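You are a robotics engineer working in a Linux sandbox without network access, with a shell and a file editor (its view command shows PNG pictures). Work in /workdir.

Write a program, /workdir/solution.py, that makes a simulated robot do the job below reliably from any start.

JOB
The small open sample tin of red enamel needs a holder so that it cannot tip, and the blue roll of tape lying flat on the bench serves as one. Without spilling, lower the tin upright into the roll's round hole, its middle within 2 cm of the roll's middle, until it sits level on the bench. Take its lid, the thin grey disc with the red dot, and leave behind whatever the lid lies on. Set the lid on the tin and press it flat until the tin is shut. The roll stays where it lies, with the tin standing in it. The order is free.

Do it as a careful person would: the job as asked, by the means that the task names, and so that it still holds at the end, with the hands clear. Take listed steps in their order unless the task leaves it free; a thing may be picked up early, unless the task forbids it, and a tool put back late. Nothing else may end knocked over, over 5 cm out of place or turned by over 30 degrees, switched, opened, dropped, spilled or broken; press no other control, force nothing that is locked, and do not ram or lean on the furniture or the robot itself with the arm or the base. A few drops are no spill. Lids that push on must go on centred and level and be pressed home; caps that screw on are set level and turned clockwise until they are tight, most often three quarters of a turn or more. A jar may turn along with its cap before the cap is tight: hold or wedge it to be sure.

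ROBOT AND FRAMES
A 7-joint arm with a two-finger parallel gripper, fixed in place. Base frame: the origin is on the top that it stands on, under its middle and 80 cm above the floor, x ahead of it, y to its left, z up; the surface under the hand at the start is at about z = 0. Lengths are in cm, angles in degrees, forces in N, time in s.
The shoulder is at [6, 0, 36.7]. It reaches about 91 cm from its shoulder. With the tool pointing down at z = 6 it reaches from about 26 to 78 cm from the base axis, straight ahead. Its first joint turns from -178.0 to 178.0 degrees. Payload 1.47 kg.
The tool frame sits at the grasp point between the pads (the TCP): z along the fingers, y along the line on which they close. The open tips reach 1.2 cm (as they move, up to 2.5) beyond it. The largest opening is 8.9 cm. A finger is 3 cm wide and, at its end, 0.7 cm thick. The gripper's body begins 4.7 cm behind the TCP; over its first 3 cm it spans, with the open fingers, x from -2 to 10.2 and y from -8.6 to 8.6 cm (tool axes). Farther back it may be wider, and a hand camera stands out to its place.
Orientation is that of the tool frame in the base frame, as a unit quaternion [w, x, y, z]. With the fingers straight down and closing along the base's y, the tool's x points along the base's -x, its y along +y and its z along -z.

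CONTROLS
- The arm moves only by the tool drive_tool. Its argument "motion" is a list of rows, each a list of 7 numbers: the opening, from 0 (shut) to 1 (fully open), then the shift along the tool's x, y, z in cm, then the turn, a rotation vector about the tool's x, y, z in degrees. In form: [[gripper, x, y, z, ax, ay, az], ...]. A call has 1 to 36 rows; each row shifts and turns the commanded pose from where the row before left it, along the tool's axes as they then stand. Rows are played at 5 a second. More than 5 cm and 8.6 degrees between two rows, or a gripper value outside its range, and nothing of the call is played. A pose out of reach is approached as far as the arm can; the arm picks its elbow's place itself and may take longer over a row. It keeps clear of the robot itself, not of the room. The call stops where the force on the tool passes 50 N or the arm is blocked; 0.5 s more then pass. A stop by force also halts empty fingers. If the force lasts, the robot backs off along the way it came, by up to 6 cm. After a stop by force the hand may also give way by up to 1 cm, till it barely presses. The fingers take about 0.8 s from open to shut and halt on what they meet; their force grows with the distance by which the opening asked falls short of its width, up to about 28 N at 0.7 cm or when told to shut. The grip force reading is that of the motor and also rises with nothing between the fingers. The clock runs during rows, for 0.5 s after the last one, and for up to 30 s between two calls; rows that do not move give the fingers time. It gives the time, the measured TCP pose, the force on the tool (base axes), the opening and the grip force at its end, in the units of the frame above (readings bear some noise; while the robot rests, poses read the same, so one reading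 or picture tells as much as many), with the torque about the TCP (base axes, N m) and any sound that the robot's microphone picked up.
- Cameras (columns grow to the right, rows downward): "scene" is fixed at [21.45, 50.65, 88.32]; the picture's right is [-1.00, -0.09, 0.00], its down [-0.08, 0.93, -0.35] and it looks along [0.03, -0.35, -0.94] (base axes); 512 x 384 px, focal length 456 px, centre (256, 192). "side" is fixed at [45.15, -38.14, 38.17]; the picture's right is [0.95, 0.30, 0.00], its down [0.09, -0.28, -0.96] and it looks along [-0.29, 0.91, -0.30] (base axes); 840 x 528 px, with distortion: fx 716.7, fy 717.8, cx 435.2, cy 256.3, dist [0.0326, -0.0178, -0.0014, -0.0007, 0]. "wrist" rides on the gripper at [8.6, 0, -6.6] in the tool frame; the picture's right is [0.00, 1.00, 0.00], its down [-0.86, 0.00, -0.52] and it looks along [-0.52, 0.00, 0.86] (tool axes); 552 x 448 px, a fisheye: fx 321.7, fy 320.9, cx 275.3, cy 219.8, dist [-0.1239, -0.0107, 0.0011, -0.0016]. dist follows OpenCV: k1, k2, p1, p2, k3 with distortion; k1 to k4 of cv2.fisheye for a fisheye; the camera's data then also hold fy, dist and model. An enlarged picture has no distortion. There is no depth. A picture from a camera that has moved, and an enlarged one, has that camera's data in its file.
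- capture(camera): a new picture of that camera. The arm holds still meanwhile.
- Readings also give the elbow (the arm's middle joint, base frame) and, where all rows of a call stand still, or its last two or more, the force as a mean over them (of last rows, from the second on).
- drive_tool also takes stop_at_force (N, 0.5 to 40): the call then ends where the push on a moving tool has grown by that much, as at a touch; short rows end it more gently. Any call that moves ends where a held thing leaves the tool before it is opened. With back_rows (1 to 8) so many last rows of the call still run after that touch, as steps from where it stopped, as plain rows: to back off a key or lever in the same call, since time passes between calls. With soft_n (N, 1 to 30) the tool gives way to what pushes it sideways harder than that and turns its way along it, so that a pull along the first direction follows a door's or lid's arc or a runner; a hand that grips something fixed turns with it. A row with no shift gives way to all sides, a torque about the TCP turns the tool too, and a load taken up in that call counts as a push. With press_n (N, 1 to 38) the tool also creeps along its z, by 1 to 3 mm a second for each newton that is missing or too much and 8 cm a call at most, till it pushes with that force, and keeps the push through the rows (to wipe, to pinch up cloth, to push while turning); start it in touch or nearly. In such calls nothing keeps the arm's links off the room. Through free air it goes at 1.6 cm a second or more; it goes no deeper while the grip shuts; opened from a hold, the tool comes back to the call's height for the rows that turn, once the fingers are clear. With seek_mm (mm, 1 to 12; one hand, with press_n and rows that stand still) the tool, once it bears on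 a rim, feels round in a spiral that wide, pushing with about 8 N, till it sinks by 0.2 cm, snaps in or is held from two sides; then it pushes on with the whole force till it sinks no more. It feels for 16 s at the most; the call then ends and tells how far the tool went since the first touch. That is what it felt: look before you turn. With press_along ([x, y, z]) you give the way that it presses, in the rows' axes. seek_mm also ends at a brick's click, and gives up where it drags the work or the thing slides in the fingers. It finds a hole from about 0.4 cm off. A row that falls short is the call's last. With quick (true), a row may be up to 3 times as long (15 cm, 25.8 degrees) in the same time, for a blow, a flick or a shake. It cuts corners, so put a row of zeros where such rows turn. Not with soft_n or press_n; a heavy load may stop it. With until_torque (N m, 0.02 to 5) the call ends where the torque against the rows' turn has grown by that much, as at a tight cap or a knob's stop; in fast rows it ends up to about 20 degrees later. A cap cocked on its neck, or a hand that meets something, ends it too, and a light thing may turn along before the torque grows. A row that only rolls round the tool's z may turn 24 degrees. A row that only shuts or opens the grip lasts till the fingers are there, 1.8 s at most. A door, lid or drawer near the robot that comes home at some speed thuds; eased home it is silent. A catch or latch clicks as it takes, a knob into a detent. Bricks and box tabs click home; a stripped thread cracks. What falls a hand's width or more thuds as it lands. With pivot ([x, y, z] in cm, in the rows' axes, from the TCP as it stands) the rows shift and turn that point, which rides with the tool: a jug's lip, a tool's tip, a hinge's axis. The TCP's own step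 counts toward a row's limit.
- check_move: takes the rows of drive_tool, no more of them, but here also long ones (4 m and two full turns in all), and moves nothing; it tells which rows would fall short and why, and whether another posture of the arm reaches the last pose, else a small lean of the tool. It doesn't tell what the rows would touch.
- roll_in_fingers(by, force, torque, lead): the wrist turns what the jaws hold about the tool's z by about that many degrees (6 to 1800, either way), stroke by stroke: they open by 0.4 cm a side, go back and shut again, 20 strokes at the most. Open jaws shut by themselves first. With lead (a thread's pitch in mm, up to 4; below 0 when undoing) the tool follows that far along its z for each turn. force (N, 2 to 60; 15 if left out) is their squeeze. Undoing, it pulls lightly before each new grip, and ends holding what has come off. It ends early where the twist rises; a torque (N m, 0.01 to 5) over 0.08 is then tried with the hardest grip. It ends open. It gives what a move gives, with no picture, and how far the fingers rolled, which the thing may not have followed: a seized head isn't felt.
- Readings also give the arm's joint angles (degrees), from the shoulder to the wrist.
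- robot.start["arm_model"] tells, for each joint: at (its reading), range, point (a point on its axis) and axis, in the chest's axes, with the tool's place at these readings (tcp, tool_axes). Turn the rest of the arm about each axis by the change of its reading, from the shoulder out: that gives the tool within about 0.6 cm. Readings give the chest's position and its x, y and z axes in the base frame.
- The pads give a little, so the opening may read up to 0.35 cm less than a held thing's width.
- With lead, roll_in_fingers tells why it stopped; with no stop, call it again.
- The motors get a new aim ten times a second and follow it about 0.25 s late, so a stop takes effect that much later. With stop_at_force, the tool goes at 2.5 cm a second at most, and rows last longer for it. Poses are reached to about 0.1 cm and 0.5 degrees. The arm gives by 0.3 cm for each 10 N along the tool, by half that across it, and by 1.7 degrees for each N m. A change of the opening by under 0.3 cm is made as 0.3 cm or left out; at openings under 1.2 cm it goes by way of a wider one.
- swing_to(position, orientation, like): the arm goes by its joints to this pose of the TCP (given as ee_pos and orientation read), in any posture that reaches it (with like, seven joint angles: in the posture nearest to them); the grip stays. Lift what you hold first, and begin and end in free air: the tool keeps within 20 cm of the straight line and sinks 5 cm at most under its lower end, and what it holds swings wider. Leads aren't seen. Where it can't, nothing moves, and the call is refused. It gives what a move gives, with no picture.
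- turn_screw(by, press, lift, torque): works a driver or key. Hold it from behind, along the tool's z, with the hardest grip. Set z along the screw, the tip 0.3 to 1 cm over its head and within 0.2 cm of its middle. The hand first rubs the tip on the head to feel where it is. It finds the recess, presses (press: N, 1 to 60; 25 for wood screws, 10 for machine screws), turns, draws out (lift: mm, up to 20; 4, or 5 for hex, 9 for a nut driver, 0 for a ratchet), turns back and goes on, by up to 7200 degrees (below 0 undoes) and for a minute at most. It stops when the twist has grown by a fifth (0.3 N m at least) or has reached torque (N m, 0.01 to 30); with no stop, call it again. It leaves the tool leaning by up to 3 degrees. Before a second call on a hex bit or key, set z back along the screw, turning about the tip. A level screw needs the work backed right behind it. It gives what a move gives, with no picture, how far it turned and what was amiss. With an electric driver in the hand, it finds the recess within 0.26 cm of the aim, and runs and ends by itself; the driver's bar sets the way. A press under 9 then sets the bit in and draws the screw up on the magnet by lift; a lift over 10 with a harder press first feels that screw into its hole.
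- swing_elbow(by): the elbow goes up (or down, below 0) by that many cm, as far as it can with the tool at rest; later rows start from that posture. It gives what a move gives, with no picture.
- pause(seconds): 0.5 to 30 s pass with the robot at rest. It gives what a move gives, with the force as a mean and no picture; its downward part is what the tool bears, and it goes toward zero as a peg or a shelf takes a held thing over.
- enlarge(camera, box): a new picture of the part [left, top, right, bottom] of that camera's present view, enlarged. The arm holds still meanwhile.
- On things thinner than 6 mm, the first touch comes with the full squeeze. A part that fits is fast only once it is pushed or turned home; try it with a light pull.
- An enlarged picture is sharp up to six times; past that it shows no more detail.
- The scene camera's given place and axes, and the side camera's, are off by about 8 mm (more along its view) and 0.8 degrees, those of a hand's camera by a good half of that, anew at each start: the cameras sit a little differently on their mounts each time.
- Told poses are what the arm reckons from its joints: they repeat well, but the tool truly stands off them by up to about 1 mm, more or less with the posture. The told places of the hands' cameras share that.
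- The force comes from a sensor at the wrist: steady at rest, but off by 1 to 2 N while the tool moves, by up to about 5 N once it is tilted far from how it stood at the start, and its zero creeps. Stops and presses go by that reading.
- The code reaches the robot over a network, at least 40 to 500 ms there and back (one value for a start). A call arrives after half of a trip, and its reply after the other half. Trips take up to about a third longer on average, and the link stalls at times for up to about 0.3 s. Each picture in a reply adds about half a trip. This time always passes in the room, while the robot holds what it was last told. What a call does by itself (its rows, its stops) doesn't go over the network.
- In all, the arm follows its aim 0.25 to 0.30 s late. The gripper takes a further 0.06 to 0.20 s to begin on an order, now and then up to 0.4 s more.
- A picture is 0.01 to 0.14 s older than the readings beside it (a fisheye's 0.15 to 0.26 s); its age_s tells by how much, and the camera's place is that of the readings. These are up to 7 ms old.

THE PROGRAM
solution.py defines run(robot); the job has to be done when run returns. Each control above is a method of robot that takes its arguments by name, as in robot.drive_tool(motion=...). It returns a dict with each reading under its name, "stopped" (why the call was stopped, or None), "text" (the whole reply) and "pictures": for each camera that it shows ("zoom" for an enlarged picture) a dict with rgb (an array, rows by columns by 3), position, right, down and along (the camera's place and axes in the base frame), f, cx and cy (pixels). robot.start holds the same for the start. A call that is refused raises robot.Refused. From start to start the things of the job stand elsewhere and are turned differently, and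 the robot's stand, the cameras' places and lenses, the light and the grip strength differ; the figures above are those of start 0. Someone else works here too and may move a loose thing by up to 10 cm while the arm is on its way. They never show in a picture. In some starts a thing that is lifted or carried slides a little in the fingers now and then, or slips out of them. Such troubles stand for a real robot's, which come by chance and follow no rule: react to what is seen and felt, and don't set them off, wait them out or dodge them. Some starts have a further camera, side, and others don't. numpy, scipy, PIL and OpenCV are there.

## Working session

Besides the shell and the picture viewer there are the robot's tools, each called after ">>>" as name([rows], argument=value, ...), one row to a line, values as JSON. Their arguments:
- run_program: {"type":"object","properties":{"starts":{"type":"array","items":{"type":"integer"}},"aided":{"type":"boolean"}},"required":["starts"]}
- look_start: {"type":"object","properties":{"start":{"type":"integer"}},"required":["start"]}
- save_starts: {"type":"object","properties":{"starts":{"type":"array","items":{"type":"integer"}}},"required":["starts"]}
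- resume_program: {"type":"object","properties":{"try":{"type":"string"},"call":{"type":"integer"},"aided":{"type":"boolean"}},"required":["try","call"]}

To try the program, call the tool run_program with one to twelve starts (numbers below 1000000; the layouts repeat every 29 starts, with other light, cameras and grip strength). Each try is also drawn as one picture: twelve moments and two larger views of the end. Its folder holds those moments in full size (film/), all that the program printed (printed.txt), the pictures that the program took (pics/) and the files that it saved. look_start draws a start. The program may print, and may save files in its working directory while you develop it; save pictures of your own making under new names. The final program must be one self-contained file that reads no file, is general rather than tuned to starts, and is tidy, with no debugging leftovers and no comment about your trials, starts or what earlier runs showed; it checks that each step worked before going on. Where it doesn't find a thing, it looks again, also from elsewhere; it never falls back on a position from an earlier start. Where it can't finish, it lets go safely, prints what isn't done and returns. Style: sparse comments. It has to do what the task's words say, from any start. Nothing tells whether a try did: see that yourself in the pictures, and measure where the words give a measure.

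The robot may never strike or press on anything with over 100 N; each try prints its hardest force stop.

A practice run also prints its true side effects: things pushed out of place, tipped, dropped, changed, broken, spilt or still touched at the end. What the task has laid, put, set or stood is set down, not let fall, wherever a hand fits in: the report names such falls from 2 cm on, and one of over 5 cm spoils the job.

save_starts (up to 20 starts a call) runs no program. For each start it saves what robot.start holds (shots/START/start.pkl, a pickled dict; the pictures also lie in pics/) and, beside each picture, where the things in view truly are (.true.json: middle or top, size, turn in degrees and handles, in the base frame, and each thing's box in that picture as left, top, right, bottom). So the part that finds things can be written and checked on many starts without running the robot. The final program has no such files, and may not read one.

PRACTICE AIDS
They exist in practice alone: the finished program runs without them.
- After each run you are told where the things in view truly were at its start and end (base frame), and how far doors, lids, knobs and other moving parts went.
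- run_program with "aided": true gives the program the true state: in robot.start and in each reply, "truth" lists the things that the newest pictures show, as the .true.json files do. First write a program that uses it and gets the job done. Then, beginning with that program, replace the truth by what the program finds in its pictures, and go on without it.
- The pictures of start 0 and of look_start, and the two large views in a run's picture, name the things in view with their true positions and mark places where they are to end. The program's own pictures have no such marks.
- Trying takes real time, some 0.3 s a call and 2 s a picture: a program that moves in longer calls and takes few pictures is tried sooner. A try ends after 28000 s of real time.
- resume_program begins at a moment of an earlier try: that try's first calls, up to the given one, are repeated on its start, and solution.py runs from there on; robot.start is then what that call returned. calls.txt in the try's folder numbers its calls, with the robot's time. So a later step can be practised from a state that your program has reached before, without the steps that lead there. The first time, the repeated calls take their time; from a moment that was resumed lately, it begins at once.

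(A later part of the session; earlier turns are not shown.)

```bash
cd /workdir; cat src/d_job.py
```

```text
# ---------------------------------------------------------------- eyes

class Eyes:
    """Finds and measures the things, and remembers where they were last seen."""

    def __init__(self, robot, arm):
        self.robot, self.arm = robot, arm
        self.fix = None
        self.lens = robot.start["pictures"]["wrist"]
        told = View(self.lens)
        self.mount = arm.axes.T @ (told.place - arm.tcp), arm.axes.T @ told.axes
        scene = View(robot.start["pictures"]["scene"])
        found = {kind: self.spot(scene, kind) for kind in CIRCLE}
        self.known = {kind: place for kind, place in found.items() if place is not None}

    def capture(self, camera):
        pic = self.robot.capture(camera=camera)["pictures"][camera]
        return View(pic, self.fix if camera == "wrist" else None)

    def enlarge(self, centre, radius):
        arm = self.arm
        right, down, along = (arm.axes @ self.mount[1]).T
        view = View(dict(self.lens, position=arm.tcp + arm.axes @ self.mount[0],
                         right=right, down=down, along=along), self.fix)
        uv = view.project(np.array([centre + radius * ahead(a) for a in range(0, 360, 20)]))
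        half = max(np.ptp(uv, axis=0).max() / 2, 46)
        middle = np.clip((uv.max(axis=0) + uv.min(axis=0)) / 2, 30, view.size - 30)
        box = np.r_[np.maximum(middle - half, 0), np.minimum(middle + half, view.size)]
        reply = self.robot.enlarge(camera="wrist", box=[int(v) for v in box])
        return View(reply["pictures"]["zoom"], self.fix)

    def spot(self, view, kind, near=None, span=None):
        """Rough place of a thing in a whole picture, or None."""
        if near is None:
            near, span = (self.arm.shoulder, 95) if view.place[2] > 60 else (view.place, 1.3 * view.place[2])
        for z in (7.0, 3.3, 0.3, 10.0) if kind == "lid" else (CIRCLE_Z[kind],):
            place = detect(view, kind, z, near, span, 0.3 if span > 20 else 0.15)
            if place is not None:
                return place
        return None

    def follow(self, kind):
        """Look near where a thing was, without moving; tells whether it was seen."""
        for camera in ("wrist", "scene"):
            found = self.spot(self.capture(camera), kind, self.known[kind], 14)
            if found is not None:
                self.known[kind] = found
                return True
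        return False

    def measure(self, kind, guess, deep=2.5, least=0.4, axis=UP):
        """A thing's circle from an enlarged hand picture, or None."""
        if kind == "lid":
            return fit_dot(self.enlarge(guess, 3.0), guess, deep, axis)
        return fit_ring(self.enlarge(guess, CIRCLE[kind] + 1.5), kind, guess, least, self.fix is None)

    def place(self, kind):
        """Where a thing is; if that is not known, look for it from more and more places."""
        if kind in self.known:
            return self.known[kind]
        arm = self.arm
        middle = np.mean([arm.bearing(p) for p in (*self.known.values(), arm.p)])
        for out, turn in ((0, 0), (50, 0), (42, -35), (42, 35), (65, 20), (65, -20), (45, -70), (45, 70)):
            if out:
                heading, lean = float(np.clip(middle + turn, -100, 100)), 15 * (out > 45)
                arm.rise(20)
                arm.move(arm.nearest(at(arm.p, 32), arm.lean))
                arm.travel(arm.nearest(at(arm.shoulder + out * ahead(heading), 32), lean), heading, lean)
            for camera in ("scene", "wrist"):
                found = self.spot(self.capture(camera), kind)
                if found is not None:
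                    self.known[kind] = found
                    return found
        raise Unfinished(f"the {kind} was not found")

    def study(self, kind, least=0.4):
        """Go over a thing, following it if it has moved, and measure it."""
        arm = self.arm
        for turn in (0, 0, 30, -30, 60, -60):
            guess = self.place(kind)
            heading = arm.bearing(guess)
            goal = at(guess - 4 * ahead(heading), max(guess[2] + 11, 17))
            lean = arm.lean_for(arm.nearest(goal, 31))
            arm.travel(arm.nearest(goal, lean), heading + (0 if lean else turn), lean)
            if not self.follow(kind):
                del self.known[kind]
            elif flat(self.known[kind], guess) < 5:
                circle = self.measure(kind, self.known[kind], 9, least)
                if circle:
                    self.known[kind] = circle.centre
                    return circle
        self.known.pop(kind, None)
        raise Again(f"the {kind} could not be measured")

    def calibrate(self, choice):
        """Find how the hand camera really sits, from views all round the tin or the roll."""
        arm = self.arm
        kind = sorted(CIRCLE_Z, key=lambda k: abs(flat(self.place(k), arm.shoulder) - 50))[choice]
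        circles = [self.study(kind)]
        centre, bearing = self.known[kind], arm.bearing(self.known[kind])
        for turn, back, z in ((-85, 2, 15), (0, 2, 15), (85, 2, 15), (0, -3, 26)):
            arm.move(arm.nearest(at(centre - back * ahead(bearing + turn), z), 0), bearing + turn, 0)
            view = self.enlarge(centre, CIRCLE[kind] + 2.5)
            found = detect(view, kind, centre[2], centre, 2.5, 0.1)
            circles.append(found is not None and fit_ring(view, kind, found, 0.4, True))
        if not all(circles):
            raise Again(f"the {kind} was not seen from all sides")
        fix, centre, worst = fit_mount(circles, kind)
        if worst > 0.06:
            raise Again(f"the views of the {kind} do not agree")
        self.fix, self.known[kind] = fix, centre


# ---------------------------------------------------------------- job

class Job:
    def __init__(self, robot):
        self.robot = robot
        self.arm = Arm(robot)
        self.eyes = Eyes(robot, self.arm)
        self.known = self.eyes.known
        self.covered = self.shut = self.housed = False
        self.presses = 0
        self.origin = {}
        self.dot_in_hand = self.axis_in_hand = self.foot_in_hand = self.skew = None

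    # ---- holding

    def heading_at(self, place, lean, others=("support",), line=None):
        """The heading nearest to a line (or to straight out) at which the hand clears the others."""
        bearing = self.arm.bearing(place)
        wish = 0 if line is None else wrap(2 * (line - bearing)) / 2

        def merit(turn):
            out, side = ahead(bearing + turn), ahead(bearing + turn + 90)
            gaps = [flat(place + x * out + y * side, self.known[k]) - OUTER[k] for k in others if k in self.known
                    for x, y in FINGERS + BODY * int(self.known[k][2] > place[2] + 4.5)]
            return min(gaps + [2.0]) - abs(turn - wish) / 150

        most = 15 if abs(lean) > 8 else 90
        return bearing + max(range(-most, most + 1, 5), key=merit)

    def clears(self, place, *others):
        """Whether a tin at this place keeps off the other things."""
        return all(flat(place, self.known[k]) > OUTER[k] + OUTER["tin"] + 0.4 for k in others if k in self.known)

    def look_closer(self, first):
        """Measure the dot again from the present pose; returns its middle and the lid's axis."""
        second = self.eyes.measure("lid", first.centre, axis=first.normal)
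        if not second or np.linalg.norm(second.centre - first.centre) > 0.7:
            raise Again("the lid has moved")
        level = slant(second.normal) < 5
        self.known["lid"] = merge_dots(first, second) if level else second.centre
        return self.known["lid"], UP if level else second.normal

    def grip(self, name, dot, axis):
        """Shut the fingers on the lid or the tin and note how it sits in them."""
        arm = self.arm
        arm.jaws(7.55)
        arm.jaws(SQUEEZE[name], 4)
        if not arm.gripping():
            raise Again(f"the {name} was not gripped")
        arm.held, self.skew = name, np.zeros(3)
        foot = self.note_in_hand(dot, axis)
        if name not in self.origin or (slant(axis) < 5 and self.clears(foot, "roll")):
            self.origin[name] = foot, arm.heading
        normal = self.in_hand().normal
        if slant(normal) < 2.5:
            self.skew = arm.axes.T @ (UP - normal)

    def note_in_hand(self, dot, axis):
        """Note the held thing's pose; returns its foot, the point under its base as low as its lowest edge."""
        arm = self.arm
        foot = dot - DOT_HEIGHT[arm.held] * axis - OUTER["tin"] * np.hypot(*axis[:2]) * UP
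        self.dot_in_hand, self.foot_in_hand, self.axis_in_hand = [dot - arm.tcp, foot - arm.tcp, axis] @ arm.axes
        return foot

    @property
    def foot(self):
        return self.arm.tcp + self.arm.axes @ self.foot_in_hand

    def in_hand(self, needed=True):
        """Measure the dot of the lid, loose or on its tin, in the fingers."""
        arm = self.arm
        for sag in (0, 2.5):
            dot = self.eyes.measure("lid", arm.tcp + arm.axes @ self.dot_in_hand - sag * UP, 3.5,
                                    axis=arm.axes @ self.axis_in_hand)
            if dot:
                dot = dot._replace(normal=unit(dot.normal + arm.axes @ self.skew))
                self.note_in_hand(dot.centre, dot.normal)
                return dot
        if needed:
            raise Again(f"the {arm.held} is not seen in the fingers")
        return None

    def level(self):
        """Lean the hand until the held thing is level."""
        arm = self.arm
        dot = self.in_hand()
        for _ in range(2):
            if abs(pitch(dot.normal, arm.heading)) > 1.5:
                lean = arm.lean + pitch(dot.normal, arm.heading)
                arm.move(dot.centre - frame(arm.heading, lean) @ self.dot_in_hand, lean=lean, step=1.0)
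                dot = self.in_hand()
        if slant(dot.normal) > 7:
            raise Again(f"the {arm.held} has turned in the fingers")

    def hold_at(self, goal, heading, touch=None):
        """Bring the held thing's foot to a point, rising first; tells whether a touch ended the move."""
        goal = goal - frame(heading, self.arm.lean) @ self.foot_in_hand
        self.arm.rise(goal[2], 1.0)
        return self.arm.move(goal, heading, step=2.0, touch=touch)

    def set_down(self, place, clear):
        """Lower the held thing on to place from clear above it; tells whether it got there."""
        arm = self.arm
        self.level()
        arm.settle(place + clear * UP - arm.axes @ self.foot_in_hand)
        above = arm.p
        touched = arm.move(above - (clear + 0.55) * UP, step=0.13, touch=2.0)
        dot, tall = self.in_hand(), DOT_HEIGHT[arm.held]
        base = dot.centre - tall * dot.normal
        if touched and flat(base, place) < 0.25 + 0.03 * tall and base[2] < place[2] + 0.65:
            return True
        arm.move(above + 0.6 * UP, step=0.8)
        return False

    def let_go_safely(self):
        """Set down what the fingers hold, here if there is room or else where it stood; open and rise."""
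        arm = self.arm
        if arm.held:
            self.in_hand(needed=False)
            place, heading = self.origin[arm.held]
            if arm.held == "tin" and self.clears(self.foot, "roll", "support"):
                place = at(self.foot, 0)
            elif flat(place, self.foot) > 0.5:
                self.hold_at(at(place, CARRY_Z if arm.held == "tin" else SEAT_Z + 3), heading)
            self.known["lid"] = place + DOT_HEIGHT[arm.held] * UP
            arm.move(arm.p - (self.foot[2] - place[2] + 1.2) * UP, step=0.2, touch=2.0)
        arm.let_go(8.0)
        arm.rise(13)

    # ---- the lid

    def take_lid(self, first):
        arm = self.arm
        tin, dot = self.known["tin"], first.centre
        on_bench, on_tin = dot[2] < 1.2, dot[2] > 6 and flat(dot, tin) < 4
        if dot[2] > 3.5 and not on_tin:
            self.known["support"] = dot
        lean = arm.lean_for(dot + 2 * UP, at(dot, 13), at(tin, 9), at(tin, 13))
        heading = self.heading_at(dot, lean, OUTER if dot[2] < 3.5 else ["support" if on_tin else "tin"])

        # The lowest corners of the pads pass the lid's middle by depth.
        t = np.radians(lean)
        depth = 0.14 if dot[2] < 3.5 or on_tin else min(0.5 + PAD_HALF * np.sin(t), 0.75)
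        along = min(depth / max(np.tan(t), 1e-6), 2 * PAD_HALF * np.cos(t)) - depth * np.tan(t)
        offset = frame(heading, lean) @ [-PAD_HALF, 0, TIP_PINCH] + (depth + 0.04) * UP + along / 2 * ahead(heading)

        arm.travel(at(dot - offset, max(dot[2] - offset[2] + 2.2, 10.5)), heading, lean)
        dot, axis = self.look_closer(first)
        arm.jaws(8.3)
        if dot[2] < 3.5 and arm.move(dot - offset + 1.3 * UP, step=0.5, touch=3.0):
            raise Again("the fingers met something beside the lid")
        arm.settle(dot - offset + 1.3 * UP)
        if on_bench:
            arm.jaws(7.55)
            if arm.move(arm.p - 1.9 * UP, step=0.12, touch=2.0) and arm.tcp[2] > dot[2] - offset[2] + 0.1:
                raise Again("the fingers met something beside the lid")
            arm.move(arm.p + 0.2 * UP)
        elif arm.move(arm.p - 1.3 * UP, step=0.25, touch=2.5):
            raise Again("the fingers met something beside the lid")
        arm.jaws(7.55)
        empty = arm.force[2]
        self.grip("lid", dot, axis)
        arm.move(arm.p + 0.8 * UP, step=0.4)
        if empty - arm.force[2] > 1.4:
            self.covered = on_tin
            raise Again("something came up with the lid")

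    def aim_at_tin(self):
        """Bring the lid over the tin; returns the middle of the tin's mouth, or None."""
        arm, eyes = self.arm, self.eyes
        tin = self.known["tin"]
        heading = self.heading_at(tin, arm.lean)
        if not arm.reaches(at(tin, 11.5), arm.lean, 0.5):
            raise Again("the tin is out of reach with this grip")
        self.hold_at(at(tin - 5 * ahead(heading), SEAT_Z + 3.4), heading)
        seen = eyes.follow("tin")
        mouth = eyes.measure("tin", self.known["tin"])
        if not (seen or mouth):
            # Whatever lies behind the held lid is hidden from the hand camera.
            self.hold_at(arm.nearest(at(tin - 14 * ahead(heading), 15), arm.lean), heading)
            if not eyes.follow("tin"):
                del self.known["tin"]
                raise Again("the tin is not where it was")
        if not mouth:
            return None
        self.known["tin"] = mouth.centre
        if flat(mouth.centre, tin) > 3:
            return None
        # The more the hand leans, the more of the mouth the lid hides.
        self.hold_at(at(mouth.centre - (0.3 + 0.07 * arm.lean) * ahead(heading), SEAT_Z + 2), heading)
        again = eyes.measure("tin", mouth.centre, least=0.12)
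        return (mouth.centre + again.centre) / 2 if again and flat(again.centre, mouth.centre) < 0.25 else None

    def seat_lid(self):
        arm = self.arm
        for _ in range(6):
            tin = self.aim_at_tin()
            if tin is not None and self.set_down(at(tin, SEAT_Z), 1.0):
                break
        else:
            raise Again("the lid could not be set on the tin")
        self.known["tin"] = tin
        arm.let_go(7.6)
        arm.move(arm.p + 3.5 * UP, step=1.5)
        self.check_seat()

    def check_seat(self):
        tin = self.known["tin"]
        self.known["lid"] = at(tin, SEAT_Z + DOT_HEIGHT["lid"])
        dot = self.eyes.measure("lid", self.known["lid"])
        if not dot or flat(dot.centre, tin) > 0.4 or slant(dot.normal) > 5:
            raise Again("the lid does not lie squarely on the tin")
        self.known["lid"], self.covered = dot.centre, True

    def touch_lid(self):
        """Lay the shut fingers on the lid's middle; returns the force that was read before the touch."""
        arm = self.arm
        dot = self.known["lid"]
        lean = arm.lean_for(dot + 1.5 * UP, dot + 6 * UP)
        heading = arm.bearing(dot) if lean else arm.heading
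        tip = frame(heading, lean) @ [-PAD_HALF if lean else 0, 0, TIP_SHUT]
        arm.move(dot - tip + 2.5 * UP, heading, lean)
        arm.jaws(0)
        arm.settle(dot - tip + 0.9 * UP)
        zero = arm.force
        if not arm.move(arm.p - 1.5 * UP, step=0.15, touch=2.0):
            raise Again("the fingers did not meet the lid")
        return zero

    def slide_lid(self):
        """Draw a lid that lies off-centre on the tin to its middle."""
        arm = self.arm
        self.touch_lid()
        arm.shove(arm.p - 0.03 * UP + at(self.known["tin"] - self.known["lid"], 0), 10)
        arm.move(arm.p + 3.5 * UP, step=1.0)
        arm.jaws(FULL_OPENING)
        self.check_seat()

    def press_lid(self, force):
        arm = self.arm
        zero = self.touch_lid()
        start = arm.p
        for _ in range(16):
            push = arm.force - zero
            if push[2] > force:
                break
            arm.shove(arm.p + 0.012 * at(push, 0) - np.clip(0.025 * (force + 3 - push[2]), 0.08, 0.3) * UP)
        arm.shove(start + 0.5 * UP, 5)
        arm.move(start + 3.5 * UP)
        arm.jaws(FULL_OPENING)

    def shut_tin(self):
        tin = self.eyes.place("tin")
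        lid = self.eyes.study("lid")
        high = lid.centre[2] > SEAT_Z - 0.4
        self.covered = self.covered and high
        if self.covered:
            self.known["tin"] = at(lid.centre, CIRCLE_Z["tin"])
        elif high and flat(lid.centre, tin) < 3 and self.presses != 2:
            self.slide_lid()
        else:
            self.take_lid(lid)
            self.seat_lid()
        self.press_lid(40 if self.presses else 32)
        self.presses += 1
        self.shut = "snap" in self.arm.heard or "click" in self.arm.heard
        # A lid that two presses did not shut is lifted and set on anew.
        self.covered = self.shut or self.presses != 2

    # ---- the tin

    def take_tin(self, first):
        arm = self.arm
        roll, dot = self.known["roll"], first.centre
        lean = arm.lean_for(at(dot, 5), at(dot, 11), at(roll, 5), at(roll, 11))
        line = direction(first.normal) if slant(first.normal) > 5 else direction(roll - dot) + 90
        heading = self.heading_at(dot, lean, line=line)
        arm.travel(dot + 3.6 * UP, heading, lean)
        dot, axis = self.look_closer(first)
        if slant(axis) > 40:
            raise Unfinished("the tin leans too far to be stood up")
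        arm.settle(dot - 2.0 * axis + 4.6 * UP)
        if arm.move(arm.p - 4.6 * UP, step=0.4, touch=3.0):
            raise Again("the fingers met something beside the tin")
        self.grip("tin", dot, axis)
        arm.rise(arm.p[2] + CARRY_Z - self.foot[2], 0.8)

    def carry_tin(self, goal, heading):
        """Carry the tin slowly, just above the roll's height; tells whether it touched nothing."""
        dot = self.in_hand()
        if slant(dot.normal) > 7:
            raise Again("the tin leans in the fingers")
        if dot.centre[2] < self.arm.tcp[2] - 0.4 and self.clears(self.foot, "roll", "support"):
            raise Again("the tin has slid to the fingertips")
        if not all(self.clears(p, "support") for p in np.linspace(self.foot, goal, 40)):
            if self.hold_at(at(goal, self.known["support"][2] + 1.0), heading, 2.0):
                return False
        return not self.hold_at(at(goal, CARRY_Z), heading, 2.0)

    def aim_at_roll(self):
        """Bring the tin over the roll; returns the middle of the roll's core, or None."""
        arm, roll = self.arm, self.known["roll"]
        if not arm.reaches(at(roll, 9.5), arm.lean, 0.5):
            raise Again("the roll is out of reach with this grip")
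        # With a finger ahead of it and one behind, the tin cannot tip off the roll's rim.
        heading = self.heading_at(roll, arm.lean, line=direction(roll - self.origin["tin"][0]) + 90)
        # A tin that slid down on the way would push the roll, so it is measured again short of it.
        stops = [roll + 10.2 * unit(at(arm.p - roll, 0))] * (flat(arm.p, roll) > 11.5) + [roll]
        if not all(self.carry_tin(stop, heading) for stop in stops):
            return None
        core = self.eyes.measure("roll", roll, least=0.18)
        if core:
            self.known["roll"] = core.centre
            return core.centre if flat(core.centre, roll) < 0.3 else None
        if not self.eyes.follow("roll") or flat(self.known["roll"], roll) < 0.5:
            raise Again("the roll is not seen under the tin")
        return None

    def lower_tin(self):
        arm = self.arm
        shifts = [np.zeros(3)] * 2 + [0.22 * ahead(a) for a in (0, 180, 90, 270)]
        for _ in range(14):
            roll = self.aim_at_roll()
            if roll is None:
                continue
            if self.set_down(at(roll, 0) + shifts.pop(0), CIRCLE_Z["roll"] + 0.4):
                self.known["lid"] = at(roll, DOT_HEIGHT["tin"])
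                arm.let_go(8.0)
                arm.move(at(arm.p, 11), step=1.0)
                return
            if not shifts:
                break
        raise Again("the tin could not be lowered into the roll")

    def house_tin(self):
        """Check whether the tin stands in the roll; if not, put it there."""
        eyes = self.eyes
        if flat(eyes.place("lid"), eyes.place("roll")) > 3:
            eyes.study("roll", least=0.3)
        dot = eyes.study("lid")
        if dot.centre[2] < DOT_HEIGHT["tin"] - 2:
            self.covered = self.shut = False
            self.arm.heard, self.presses = "", 0
            self.known.pop("tin", None)
            raise Again("the lid has come off")
        if flat(dot.centre, self.known["roll"]) < 3:
            core = eyes.measure("roll", self.known["roll"], least=0.15) or eyes.study("roll", least=0.15)
            self.housed = (flat(core.centre, dot.centre) < 0.8 and slant(dot.normal) < 4
                           and dot.centre[2] < DOT_HEIGHT["tin"] + 0.7)
        if not self.housed:
            self.take_tin(dot)
            self.lower_tin()

    # ---- the whole

    def work(self):
        troubles, troubled = [], False
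        self.arm.unfold()
        for attempt in range(24):
            try:
                if troubled:
                    self.let_go_safely()
                troubled = False
                if self.eyes.fix is None:
                    self.eyes.calibrate(attempt // 2 % 2)
                elif not self.shut and self.presses < 4:
                    self.shut_tin()
                else:
                    self.house_tin()
                if self.housed:
                    return
            except (Again, ValueError, self.robot.Refused) as trouble:
                troubles.append(str(trouble))
                if troubles.count(str(trouble)) > 5:
                    raise Unfinished(trouble)
                print(f"Beginning the step again: {trouble}.")
                troubled = True
                if isinstance(trouble, Slipped):
                    self.known["lid"] = at(self.arm.tcp, DOT_HEIGHT["tin"])
        raise Unfinished("too many attempts failed")


def run(robot):
    job = Job(robot)
    try:
        job.work()
    except (Unfinished, Again, robot.Refused) as trouble:
        print(f"Giving up: {trouble}.")
        for _ in range(3):
            try:
                job.let_go_safely()
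                break
            except (Again, robot.Refused):
                job.arm.resync()
    if not job.shut:
        print("Not done: the lid was not heard to snap shut.")
    if not job.housed:
        print("Not done: the tin was not seen standing in the roll.")
    if job.shut and job.housed:
        print("Done: the tin is shut and stands in the roll.")
```

```bash
cd /workdir; cat src/b_vision.py
```

```text
# ---------------------------------------------------------------- vision

Circle = namedtuple("Circle", "centre normal view pixels")


class View:
    """A picture with its camera; fix is the mount's error (shift, turn in degrees) in camera axes."""

    def __init__(self, pic, fix=None):
        self.pic = pic
        self.place = np.array(pic["position"], float)
        self.axes = np.array([pic["right"], pic["down"], pic["along"]], float).T
        if fix is not None:
            self.place = self.place + self.axes @ fix[:3]
            self.axes = self.axes @ Rotation.from_rotvec(fix[3:6], degrees=True).as_matrix()
        self.focal = np.array([pic["f"], pic.get("fy", pic["f"])])
        self.middle = np.array([pic["cx"], pic["cy"]])
        self.size = np.array(pic["rgb"].shape[1::-1])

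    def project(self, points):
        c = (points - self.place) @ self.axes
        xy = c[..., :2] / np.maximum(c[..., 2:], 1e-3)
        r = np.maximum(np.linalg.norm(xy, axis=-1, keepdims=True), 1e-9)
        k = self.pic.get("dist")
        if self.pic.get("model") == "fisheye":
            t = np.arctan(r)
            xy = xy / r * t * (1 + k[0] * t**2 + k[1] * t**4 + k[2] * t**6 + k[3] * t**8)
        elif k is not None:
            r = np.minimum(r, 1.0)
            xy = xy * (1 + k[0] * r**2 + k[1] * r**4 + k[4] * r**6)
        return self.middle + self.focal * xy

    def sample(self, image, points):
        """The image's values where the points appear; NaN outside the picture."""
        uv = self.project(points)
        return map_coordinates(image, [uv[..., 1], uv[..., 0]], order=1, cval=np.nan)

    def rays(self, pixels):
        """Lines of sight of an enlarged (undistorted) picture."""
        return np.c_[(pixels - self.middle) / self.focal, np.ones(len(pixels))] @ self.axes.T

    def on_plane(self, pixels, point, normal=UP):
        d = self.rays(pixels)
        return self.place + d * ((point - self.place) @ normal / (d @ normal))[:, None]

    @cached_property
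    def colours(self):
        """Soft masks of red, blue and grey; tint also finds a red that glare has washed out."""
        r, g, b = np.moveaxis(self.pic["rgb"].astype(np.float32), 2, 0)
        high, low = np.maximum(np.maximum(r, g), b), np.minimum(np.minimum(r, g), b)
        return {"red": np.clip(((r - g - abs(g - b)) / (r + 15) - 0.16) / 0.14, 0, 1),
                "tint": (r - g - np.maximum(g - b, 0)) / (r + 15) / 0.12,
                "blue": np.clip(((b - np.maximum(r, g)) / (b + 15) - 0.14) / 0.14, 0, 1),
                "grey": np.clip((0.45 - (high - low) / (high + 15)) / 0.15, 0, 1)}


# Rings of (colour, inner radius, outer radius, weight) as seen from above, and the least score.
PATTERN = {
    "roll": ([("blue", 4.3, 5.4, 1), ("blue", 0, 3.5, -1), ("blue", 7.5, 9, -1)], 0.42),
    "tin": ([("red", 0, 2.7, 1), ("red", 3.1, 3.6, -0.7)], 0.5),
    "lid": ([("red", 0, 0.9, 1), ("red", 1.5, 3.2, -3), ("grey", 1.6, 3.2, 0.5)], 1.0),
}

# The blend of R, G and B that falls outward at a circle's edge, a mask to check it by, and its least fall.
EDGE = {"roll": ((1, 0, -1), "blue", -0.5), "tin": ((1, -1, 0), "red", 0.5), "lid": ((1, -2, 0), None, 15)}


def detect(view, kind, z, near, span, cell):
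    """Where a thing's pattern matches best at height z within span of near, or None."""
    rings, least = PATTERN[kind]
    pad = int(np.ceil(max(ring[2] for ring in rings) / cell))
    n = int(span / cell) + pad
    x, y = np.meshgrid(*[np.arange(-n, n + 1) * cell] * 2)
    radius = np.hypot(x, y)[n - pad:n + pad + 1, n - pad:n + pad + 1]
    grid = np.dstack([x + near[0], y + near[1], np.full_like(x, z)])
    top = {c: np.nan_to_num(view.sample(view.colours[c], grid)) for c in {ring[0] for ring in rings}}
    score = 0
    for colour, inner, outer, weight in rings:
        kernel = ((radius >= inner) & (radius <= outer)).astype(np.float32)
        score = score + weight * cv2.filter2D(top[colour], -1, kernel / kernel.sum())
    score[(np.hypot(x, y) > span) | (np.hypot(grid[..., 0], grid[..., 1]) < 20)] = -1
    peak = np.unravel_index(np.argmax(score), score.shape)
    return grid[peak] if score[peak] > least else None


def trace(view, kind, centre, normal, radius, band):
    """Pixels of a thing's colour edge that runs within band of a circle."""
    blend, colour, least = EDGE[kind]
    level = view.pic["rgb"] @ np.array(blend, np.float32)
    side = unit(np.cross(normal, [0, 1, 0]))
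    angle = np.linspace(0, 2 * np.pi, 180, endpoint=False)
    spokes = np.outer(np.cos(angle), side) + np.outer(np.sin(angle), np.cross(normal, side))
    along = radius + np.arange(-band, band, 0.01)
    profile = view.sample(level, centre + along[None, :, None] * spokes[:, None, :])
    fall = np.nan_to_num(-gaussian_filter1d(profile, 2.5, axis=1, order=1, mode="nearest"))
    peak = np.clip(fall.argmax(axis=1), 1, len(along) - 2)
    before, top, after = (fall[np.arange(len(angle)), peak + k] for k in (-1, 0, 1))
    shift = np.clip(0.5 * (before - after) / np.minimum(before - 2 * top + after, -1e-6), -1, 1)
    edge = (along[peak] + 0.01 * shift)[:, None]
    mask = view.colours[colour] if colour else level
    inside, outside = (view.sample(mask, centre + (edge + d) * spokes) for d in (-0.13, 0.13))
    return view.project(centre + edge * spokes)[(inside - outside) / least > 1]


def misfit(view, pixels, centre, normal, radius):
    return np.linalg.norm(view.on_plane(pixels, centre, normal) - centre, axis=1) - radius


def fit_ring(view, kind, guess, least, any_size):
    """The level circle of the tin or the roll near guess; least is the share that must be seen."""
    pixels = trace(view, kind, guess, UP, CIRCLE[kind], 1.2 if any_size else 0.8)
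    if len(pixels) < 180 * least:
        return None
    steps = np.arange(-0.8, 0.81, 0.04)
    trials = guess[:2] + np.dstack(np.meshgrid(steps, steps)).reshape(-1, 2)
    radii = np.linalg.norm(view.on_plane(pixels, guess)[None, :, :2] - trials[:, None], axis=2)
    sizes = np.median(radii, axis=1) if any_size else np.full(len(trials), CIRCLE[kind])
    best = np.exp(-((radii - sizes[:, None]) / 0.06) ** 2).sum(axis=1).argmax()
    centre, radius = at(trials[best], guess[2]), sizes[best]
    pixels = trace(view, kind, centre, UP, radius, 0.22)
    for limit in (0.12, 0.06):
        pixels = pixels[abs(misfit(view, pixels, centre, UP, radius)) < limit]
        if len(pixels) < 180 * least:
            return None
        centre[:2] = least_squares(lambda c: misfit(view, pixels, at(c, guess[2]), UP, radius),
                                   centre[:2], loss="soft_l1", f_scale=0.02).x
    return Circle(centre, UP, view, pixels)


def circle_pose(view, outline, radius, axis):
    """Middle and normal of the circle with this outline; of the two answers, the one nearer to axis."""
    x, y, z = view.rays(outline).T
    terms = np.linalg.svd(np.c_[x * x, y * y, z * z, 2 * x * y, 2 * x * z, 2 * y * z], full_matrices=False)[2][-1]
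    cone = terms[[[0, 3, 4], [3, 1, 5], [4, 5, 2]]]
    (low, mid, high), vectors = np.linalg.eigh(-np.sign(np.linalg.det(cone)) * cone)
    if not low < 0 < mid:
        return None
    toward = -np.sign(vectors[:, 0] @ [x[0], y[0], z[0]]) * vectors[:, 0]
    normal = max((unit(np.sqrt(mid - low) * toward + side * np.sqrt(high - mid) * vectors[:, 2])
                  for side in (1, -1)), key=axis.dot)
    ray = np.linalg.solve(cone, normal)
    return view.place - ray / (ray @ normal) * radius * mid / np.sqrt(-low * high), normal


def refine_dot(view, centre, normal):
    """The dot's circle from a rough pose, or None unless most of its edge agrees."""
    radius = CIRCLE["lid"]
    for band in (0.5, 0.25, 0.15):
        pixels = trace(view, "lid", centre, normal, radius, band)
        if len(pixels) < 110:
            return None
        fit = least_squares(lambda v: misfit(view, pixels, v[:3], unit(np.r_[v[3:], 1]), radius),
                            np.r_[centre, normal[:2] / normal[2]], loss="soft_l1", f_scale=0.02, max_nfev=40)
        centre, normal, good = fit.x[:3], unit(np.r_[fit.x[3:], 1]), abs(fit.fun) < 0.03
    return Circle(centre, normal, view, pixels[good]) if good.sum() >= 150 else None


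def fit_dot(view, guess, deep, axis):
    """Place and normal of the lid's dot, at most deep from guess. Its true size gives its distance."""
    tint = cv2.GaussianBlur(view.colours["tint"], (0, 0), 1.5)
    rough = []
    for least in (2.0, 1.0, 0.4):
        outlines = cv2.findContours((tint > least).astype(np.uint8), cv2.RETR_LIST, cv2.CHAIN_APPROX_NONE)[0]
        poses = [circle_pose(view, o[:, 0], CIRCLE["lid"], axis) for o in outlines if cv2.contourArea(o) > 150]
        rough += sorted(filter(None, poses), key=lambda pose: np.linalg.norm(pose[0] - guess))
    for centre, normal in rough + [(guess, axis)]:
        if np.linalg.norm(centre - guess) < deep + 2 and normal[2] > 0.3:
            dot = refine_dot(view, centre, normal)
            if dot and np.linalg.norm(dot.centre - guess) < deep:
                return dot
    return None


def fit_mount(circles, kind):
    """The hand camera's fix that makes several views of one circle agree, and the worst misfit."""
    def parts(v):
        centre = at(v[6:], CIRCLE_Z[kind])
        return [misfit(View(c.view.pic, v[:6]), c.pixels, centre, UP, CIRCLE[kind]) for c in circles]

    v = least_squares(lambda v: np.r_[np.concatenate(parts(v)), 0.05 * v[:6]],
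                      np.r_[np.zeros(6), circles[-1].centre[:2]], loss="soft_l1", f_scale=0.03).x
    return v[:6], at(v[6:], CIRCLE_Z[kind]), max(np.median(abs(p)) for p in parts(v))


def merge_dots(far, near):
    """The middle of a level dot from two views."""
    def misfits(v):
        return np.r_[np.concatenate([misfit(c.view, c.pixels, v[:3], UP, v[3]) for c in (far, near)]),
                     2 * (v[3] - CIRCLE["lid"])]

    both = least_squares(misfits, np.r_[near.centre, CIRCLE["lid"]], loss="soft_l1", f_scale=0.03).x
    return (both[:3] + near.centre) / 2
```

```bash
cd /workdir; cat dev/inj_lid.py dev/z_layout.py dev/z_debug.py dev/summ.py; ls runs | tail -20; cp -r src old/src_v6
```

```text
# layout -> (thing, distance short of it, foot height)
_LD = {0: ("tin", 1.5, 9.3), 1: ("tin", 0.5, 8.5), 2: ("roll", 0.5, 10.7), 3: ("tin", 9.0, 10.7), 4: ("tin", 8.5, 10.7),
       5: ("tin", 2.5, 9.3), 6: ("tin", 0.8, 9.3), 7: ("tin", 1.2, 9.3), 8: ("roll", 7.5, 10.7), 10: ("tin", 0.3, 8.3), 11: ("tin", 8.0, 10.7), 22: ("support", 9.5, 10.7)}
_aim = Job.aim_at_tin
_done = []
def _aim_drop(self):
    if not _done and _LD[_L[0]][0] == "tin" and _LD[_L[0]][1] < 5:
        _aim(self)
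    if not _done:
        _done.append(1)
        kind, d, z = _LD[_L[0]]
        p, sup, tin = self.known[kind], self.known["support"], self.known["tin"]
        if kind == "tin":
            t = _true("small enamel tin")[0]; p = np.array(t)
        way = unit(at(tin - sup, 0))
        self.hold_at(at(p + (d if kind == "support" else -d) * way, z), self.arm.heading if kind == "support" else self.arm.bearing(p))
        spy = _SPY[0]
        spy.drive_tool(motion=[[7.35 / FULL_OPENING] + [0] * 6] * 6)
        spy.capture(camera="wrist"); spy.capture(camera="scene")
        print("INJECT lid loose at", kind, d, z, "lies", _true("lid"), "tin", _true("small enamel tin"), "roll", _true("masking tape"))
        self.arm.play([np.zeros(6)] * 4)
    return _aim(self)
Job.aim_at_tin = _aim_drop


_TINS = [[38.7,17.7],[31.8,30.7],[67.7,12.6],[62.9,13.3],[42.6,25.3],[47.4,32.2],[69.1,12.7],[64.2,-24.0],[71.3,12.3],[44.2,4.9],[59.8,10.3],[51.7,19.6],[72.4,14.3],[50.6,27.4],[56.1,24.7],[63.4,19.9],[36.6,-32.9],[67.6,18.8],[43.8,21.0],[52.4,1.2],[49.2,1.2],[29.3,28.5],[59.4,-28.1],[63.7,15.3],[57.1,-18.6],[55.9,24.5],[46.2,3.3],[28.7,-35.1],[44.3,9.3]]
_L = [None]
def _layout(spy):
    t = [t for t in spy.start["truth"] if t["name"] == "small enamel tin"][0]["centre"]
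    _L[0] = int(np.argmin([flat(t, p) for p in _TINS]))
_HOOKS.append(_layout)
def _true(name):
    return _SPY[0].truth.get(name)


import pickle, traceback, time, sys
np.set_printoptions(precision=3, suppress=True, linewidth=200)
_KNOWN = ['stopped', 'text', 't', 'ee_pos', 'orientation', 'force', 'wrist_torque', 'gripper_width', 'grip_force', 'joint angles', 'elbow', "joints allow a turn about the tool's z of", 'chest position', 'chest axes', 'truth', 'pictures', 'mean force']
class _Spy:
    def __init__(s, robot):
        s._r = robot; s.start = robot.start; s.Refused = robot.Refused; s.n = 0; s.log = []; s.truth = {}; s.lines = []; s.noted = 0
    def __getattr__(s, name):
        def call(**kw):
            f = sys._getframe(1); stack = []
            while f and len(stack) < 9:
                stack.append(f.f_code.co_name); f = f.f_back
            r = getattr(s._r, name)(**kw); s.n += 1
            s.log.append((s.n, name, kw, {k: ({c: {a: b for a, b in p.items() if a != "rgb"} for c, p in v.items()} if k == "pictures" else v) for k, v in r.items()}))
            where = "<".join(x for x in stack if x not in ("play", "run", "_run0", "work", "<module>", "_w", "_run_code", "<genexpr>", "shut_tin", "house_tin") and not x.startswith("_"))
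            if "ee_pos" in r:
                extra = {k: v for k, v in r.items() if k not in _KNOWN and not k.startswith("stopped")}
                s.lines.append(" ".join(map(str, (s.n, where, r["t"], r["ee_pos"], "F", r["force"], "w", r["gripper_width"], r["grip_force"], (r["stopped"] or "")[:50], extra or "", "|", r["wrist_torque"], r["joint angles"]))))
                if (extra and extra != {"heard": "snap"}) or (r["stopped"] and "as much as was asked" not in r["stopped"]): s.noted += 1; s.noted < 4 and print("   #", s.n, where, r["t"], (r["stopped"] or "")[:70], str(extra)[:100])
            else:
                s.lines.append(f"{s.n} {where} {name} {kw}")
            for t in r.get("truth", []):
                if t["name"] in ("lid", "small enamel tin", "masking tape", "kitchen timer"):
                    v = (t["centre"], t.get("tilt"))
                    if s.truth.get(t["name"]) != v:
                        s.truth[t["name"]] = v; s.lines.append(f"      TRUE {t['name']} {v}")
            return r
        return call
def _fmt(x):
    if isinstance(x, Circle): return f"C({np.round(x.centre, 2)} n{np.round(x.normal[:2], 3)} {len(x.pixels)})"
    if isinstance(x, tuple): return "(" + " ".join(map(_fmt, x)) + ")"
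    if isinstance(x, (float, np.ndarray)): return str(np.round(x, 3))
    return str(x)
_SPY = []
def _say(*w): _SPY[0].lines.append("   >> " + " ".join(map(_fmt, w)))
def _watch(cls, name, extra=lambda self: ""):
    f = getattr(cls, name)
    def _w(self, *a, **k):
        r = f(self, *a, **k); _say(name, *[x for x in a if isinstance(x, str)], r, extra(self)); return r
    setattr(cls, name, _w)
_watch(Eyes, "measure"); _watch(Eyes, "calibrate", lambda s: s.fix); _watch(Eyes, "follow")
_watch(Job, "in_hand", lambda s: s.dot_in_hand); _watch(Job, "look_closer"); _watch(Job, "set_down"); _watch(Job, "aim_at_tin"); _watch(Job, "aim_at_roll")
_fm = fit_mount
def fit_mount(*a):
    r = _fm(*a); _say("fit_mount", a[1], r); return r
_run0 = run
_HOOKS = []
def run(robot):
    spy = _Spy(robot); _SPY[:] = [spy]
    try:
        for h in _HOOKS: h(spy)
        _run0(spy)
    except Exception:
        print(traceback.format_exc())
    finally:
        open("trace.txt", "w").write("\n".join(spy.lines) + "\n")
        pickle.dump(spy.log, open("log.pkl", "wb"))
import sys,glob,re,ast,numpy as np
for d in sorted(glob.glob('runs/'+sys.argv[1]+'_start*'),key=lambda x:int(x.split('start')[-1])):
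    try: L=open(d+'/trace.txt').read().split('\n')
    except Exception: continue
    pos={}; moves=[]; last=''; hands=[]; notes=[]; fmax=0
    for l in L:
        m=re.match(r'\s+TRUE (.*) \((\[.*\]), (.*)\)',l)
        if m:
            n,p=m[1],np.array(ast.literal_eval(m[2]))
            if n in pos and np.linalg.norm(p-pos[n])>0.6 and not any(k in last for k in('take_','carry','hold_at','set_down','level','lower_tin')): moves.append((n,pos[n].tolist(),p.tolist(),last.split()[0]))
            pos[n]=p
        elif re.match(r'\d',l):
            last=l
            m=re.search(r'F (\[.*?\])',l)
            if m and 'press_lid' not in l: fmax=max(fmax,np.linalg.norm(ast.literal_eval(m[1])))
            if "snap" in l: notes.append('snap@%.0f'%ast.literal_eval(m[1])[2])
        elif '>> in_hand' in l: hands.append(float(re.findall(r'-?\d+\.\d*',l)[-1]))
        elif '>> set_down' in l: notes.append(l.split()[2][0])
        elif '>> fit_mount' in l: notes.append('fit%.3f'%float(re.findall(r'-?\d+\.\d*',l)[-1]))
        elif '>> aim_at' in l and 'None' in l: notes.append(l.split()[1]+'-None')
        elif '>> measure' in l and 'None' in l: notes.append('no-'+l.split()[2])
    print(d.split('/')[1],moves or '',' '.join(notes),'F%.1f'%fmax,'| hand',' '.join('%.1f'%h for h in hands))
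018_start147
018_start148
018_start149
018_start150
018_start151
018_start152
018_start153
018_start155
018_start156
018_start167
019_start145
019_start146
019_start148
019_start149
019_start150
019_start151
019_start152
019_start153
019_start156
019_start167
```

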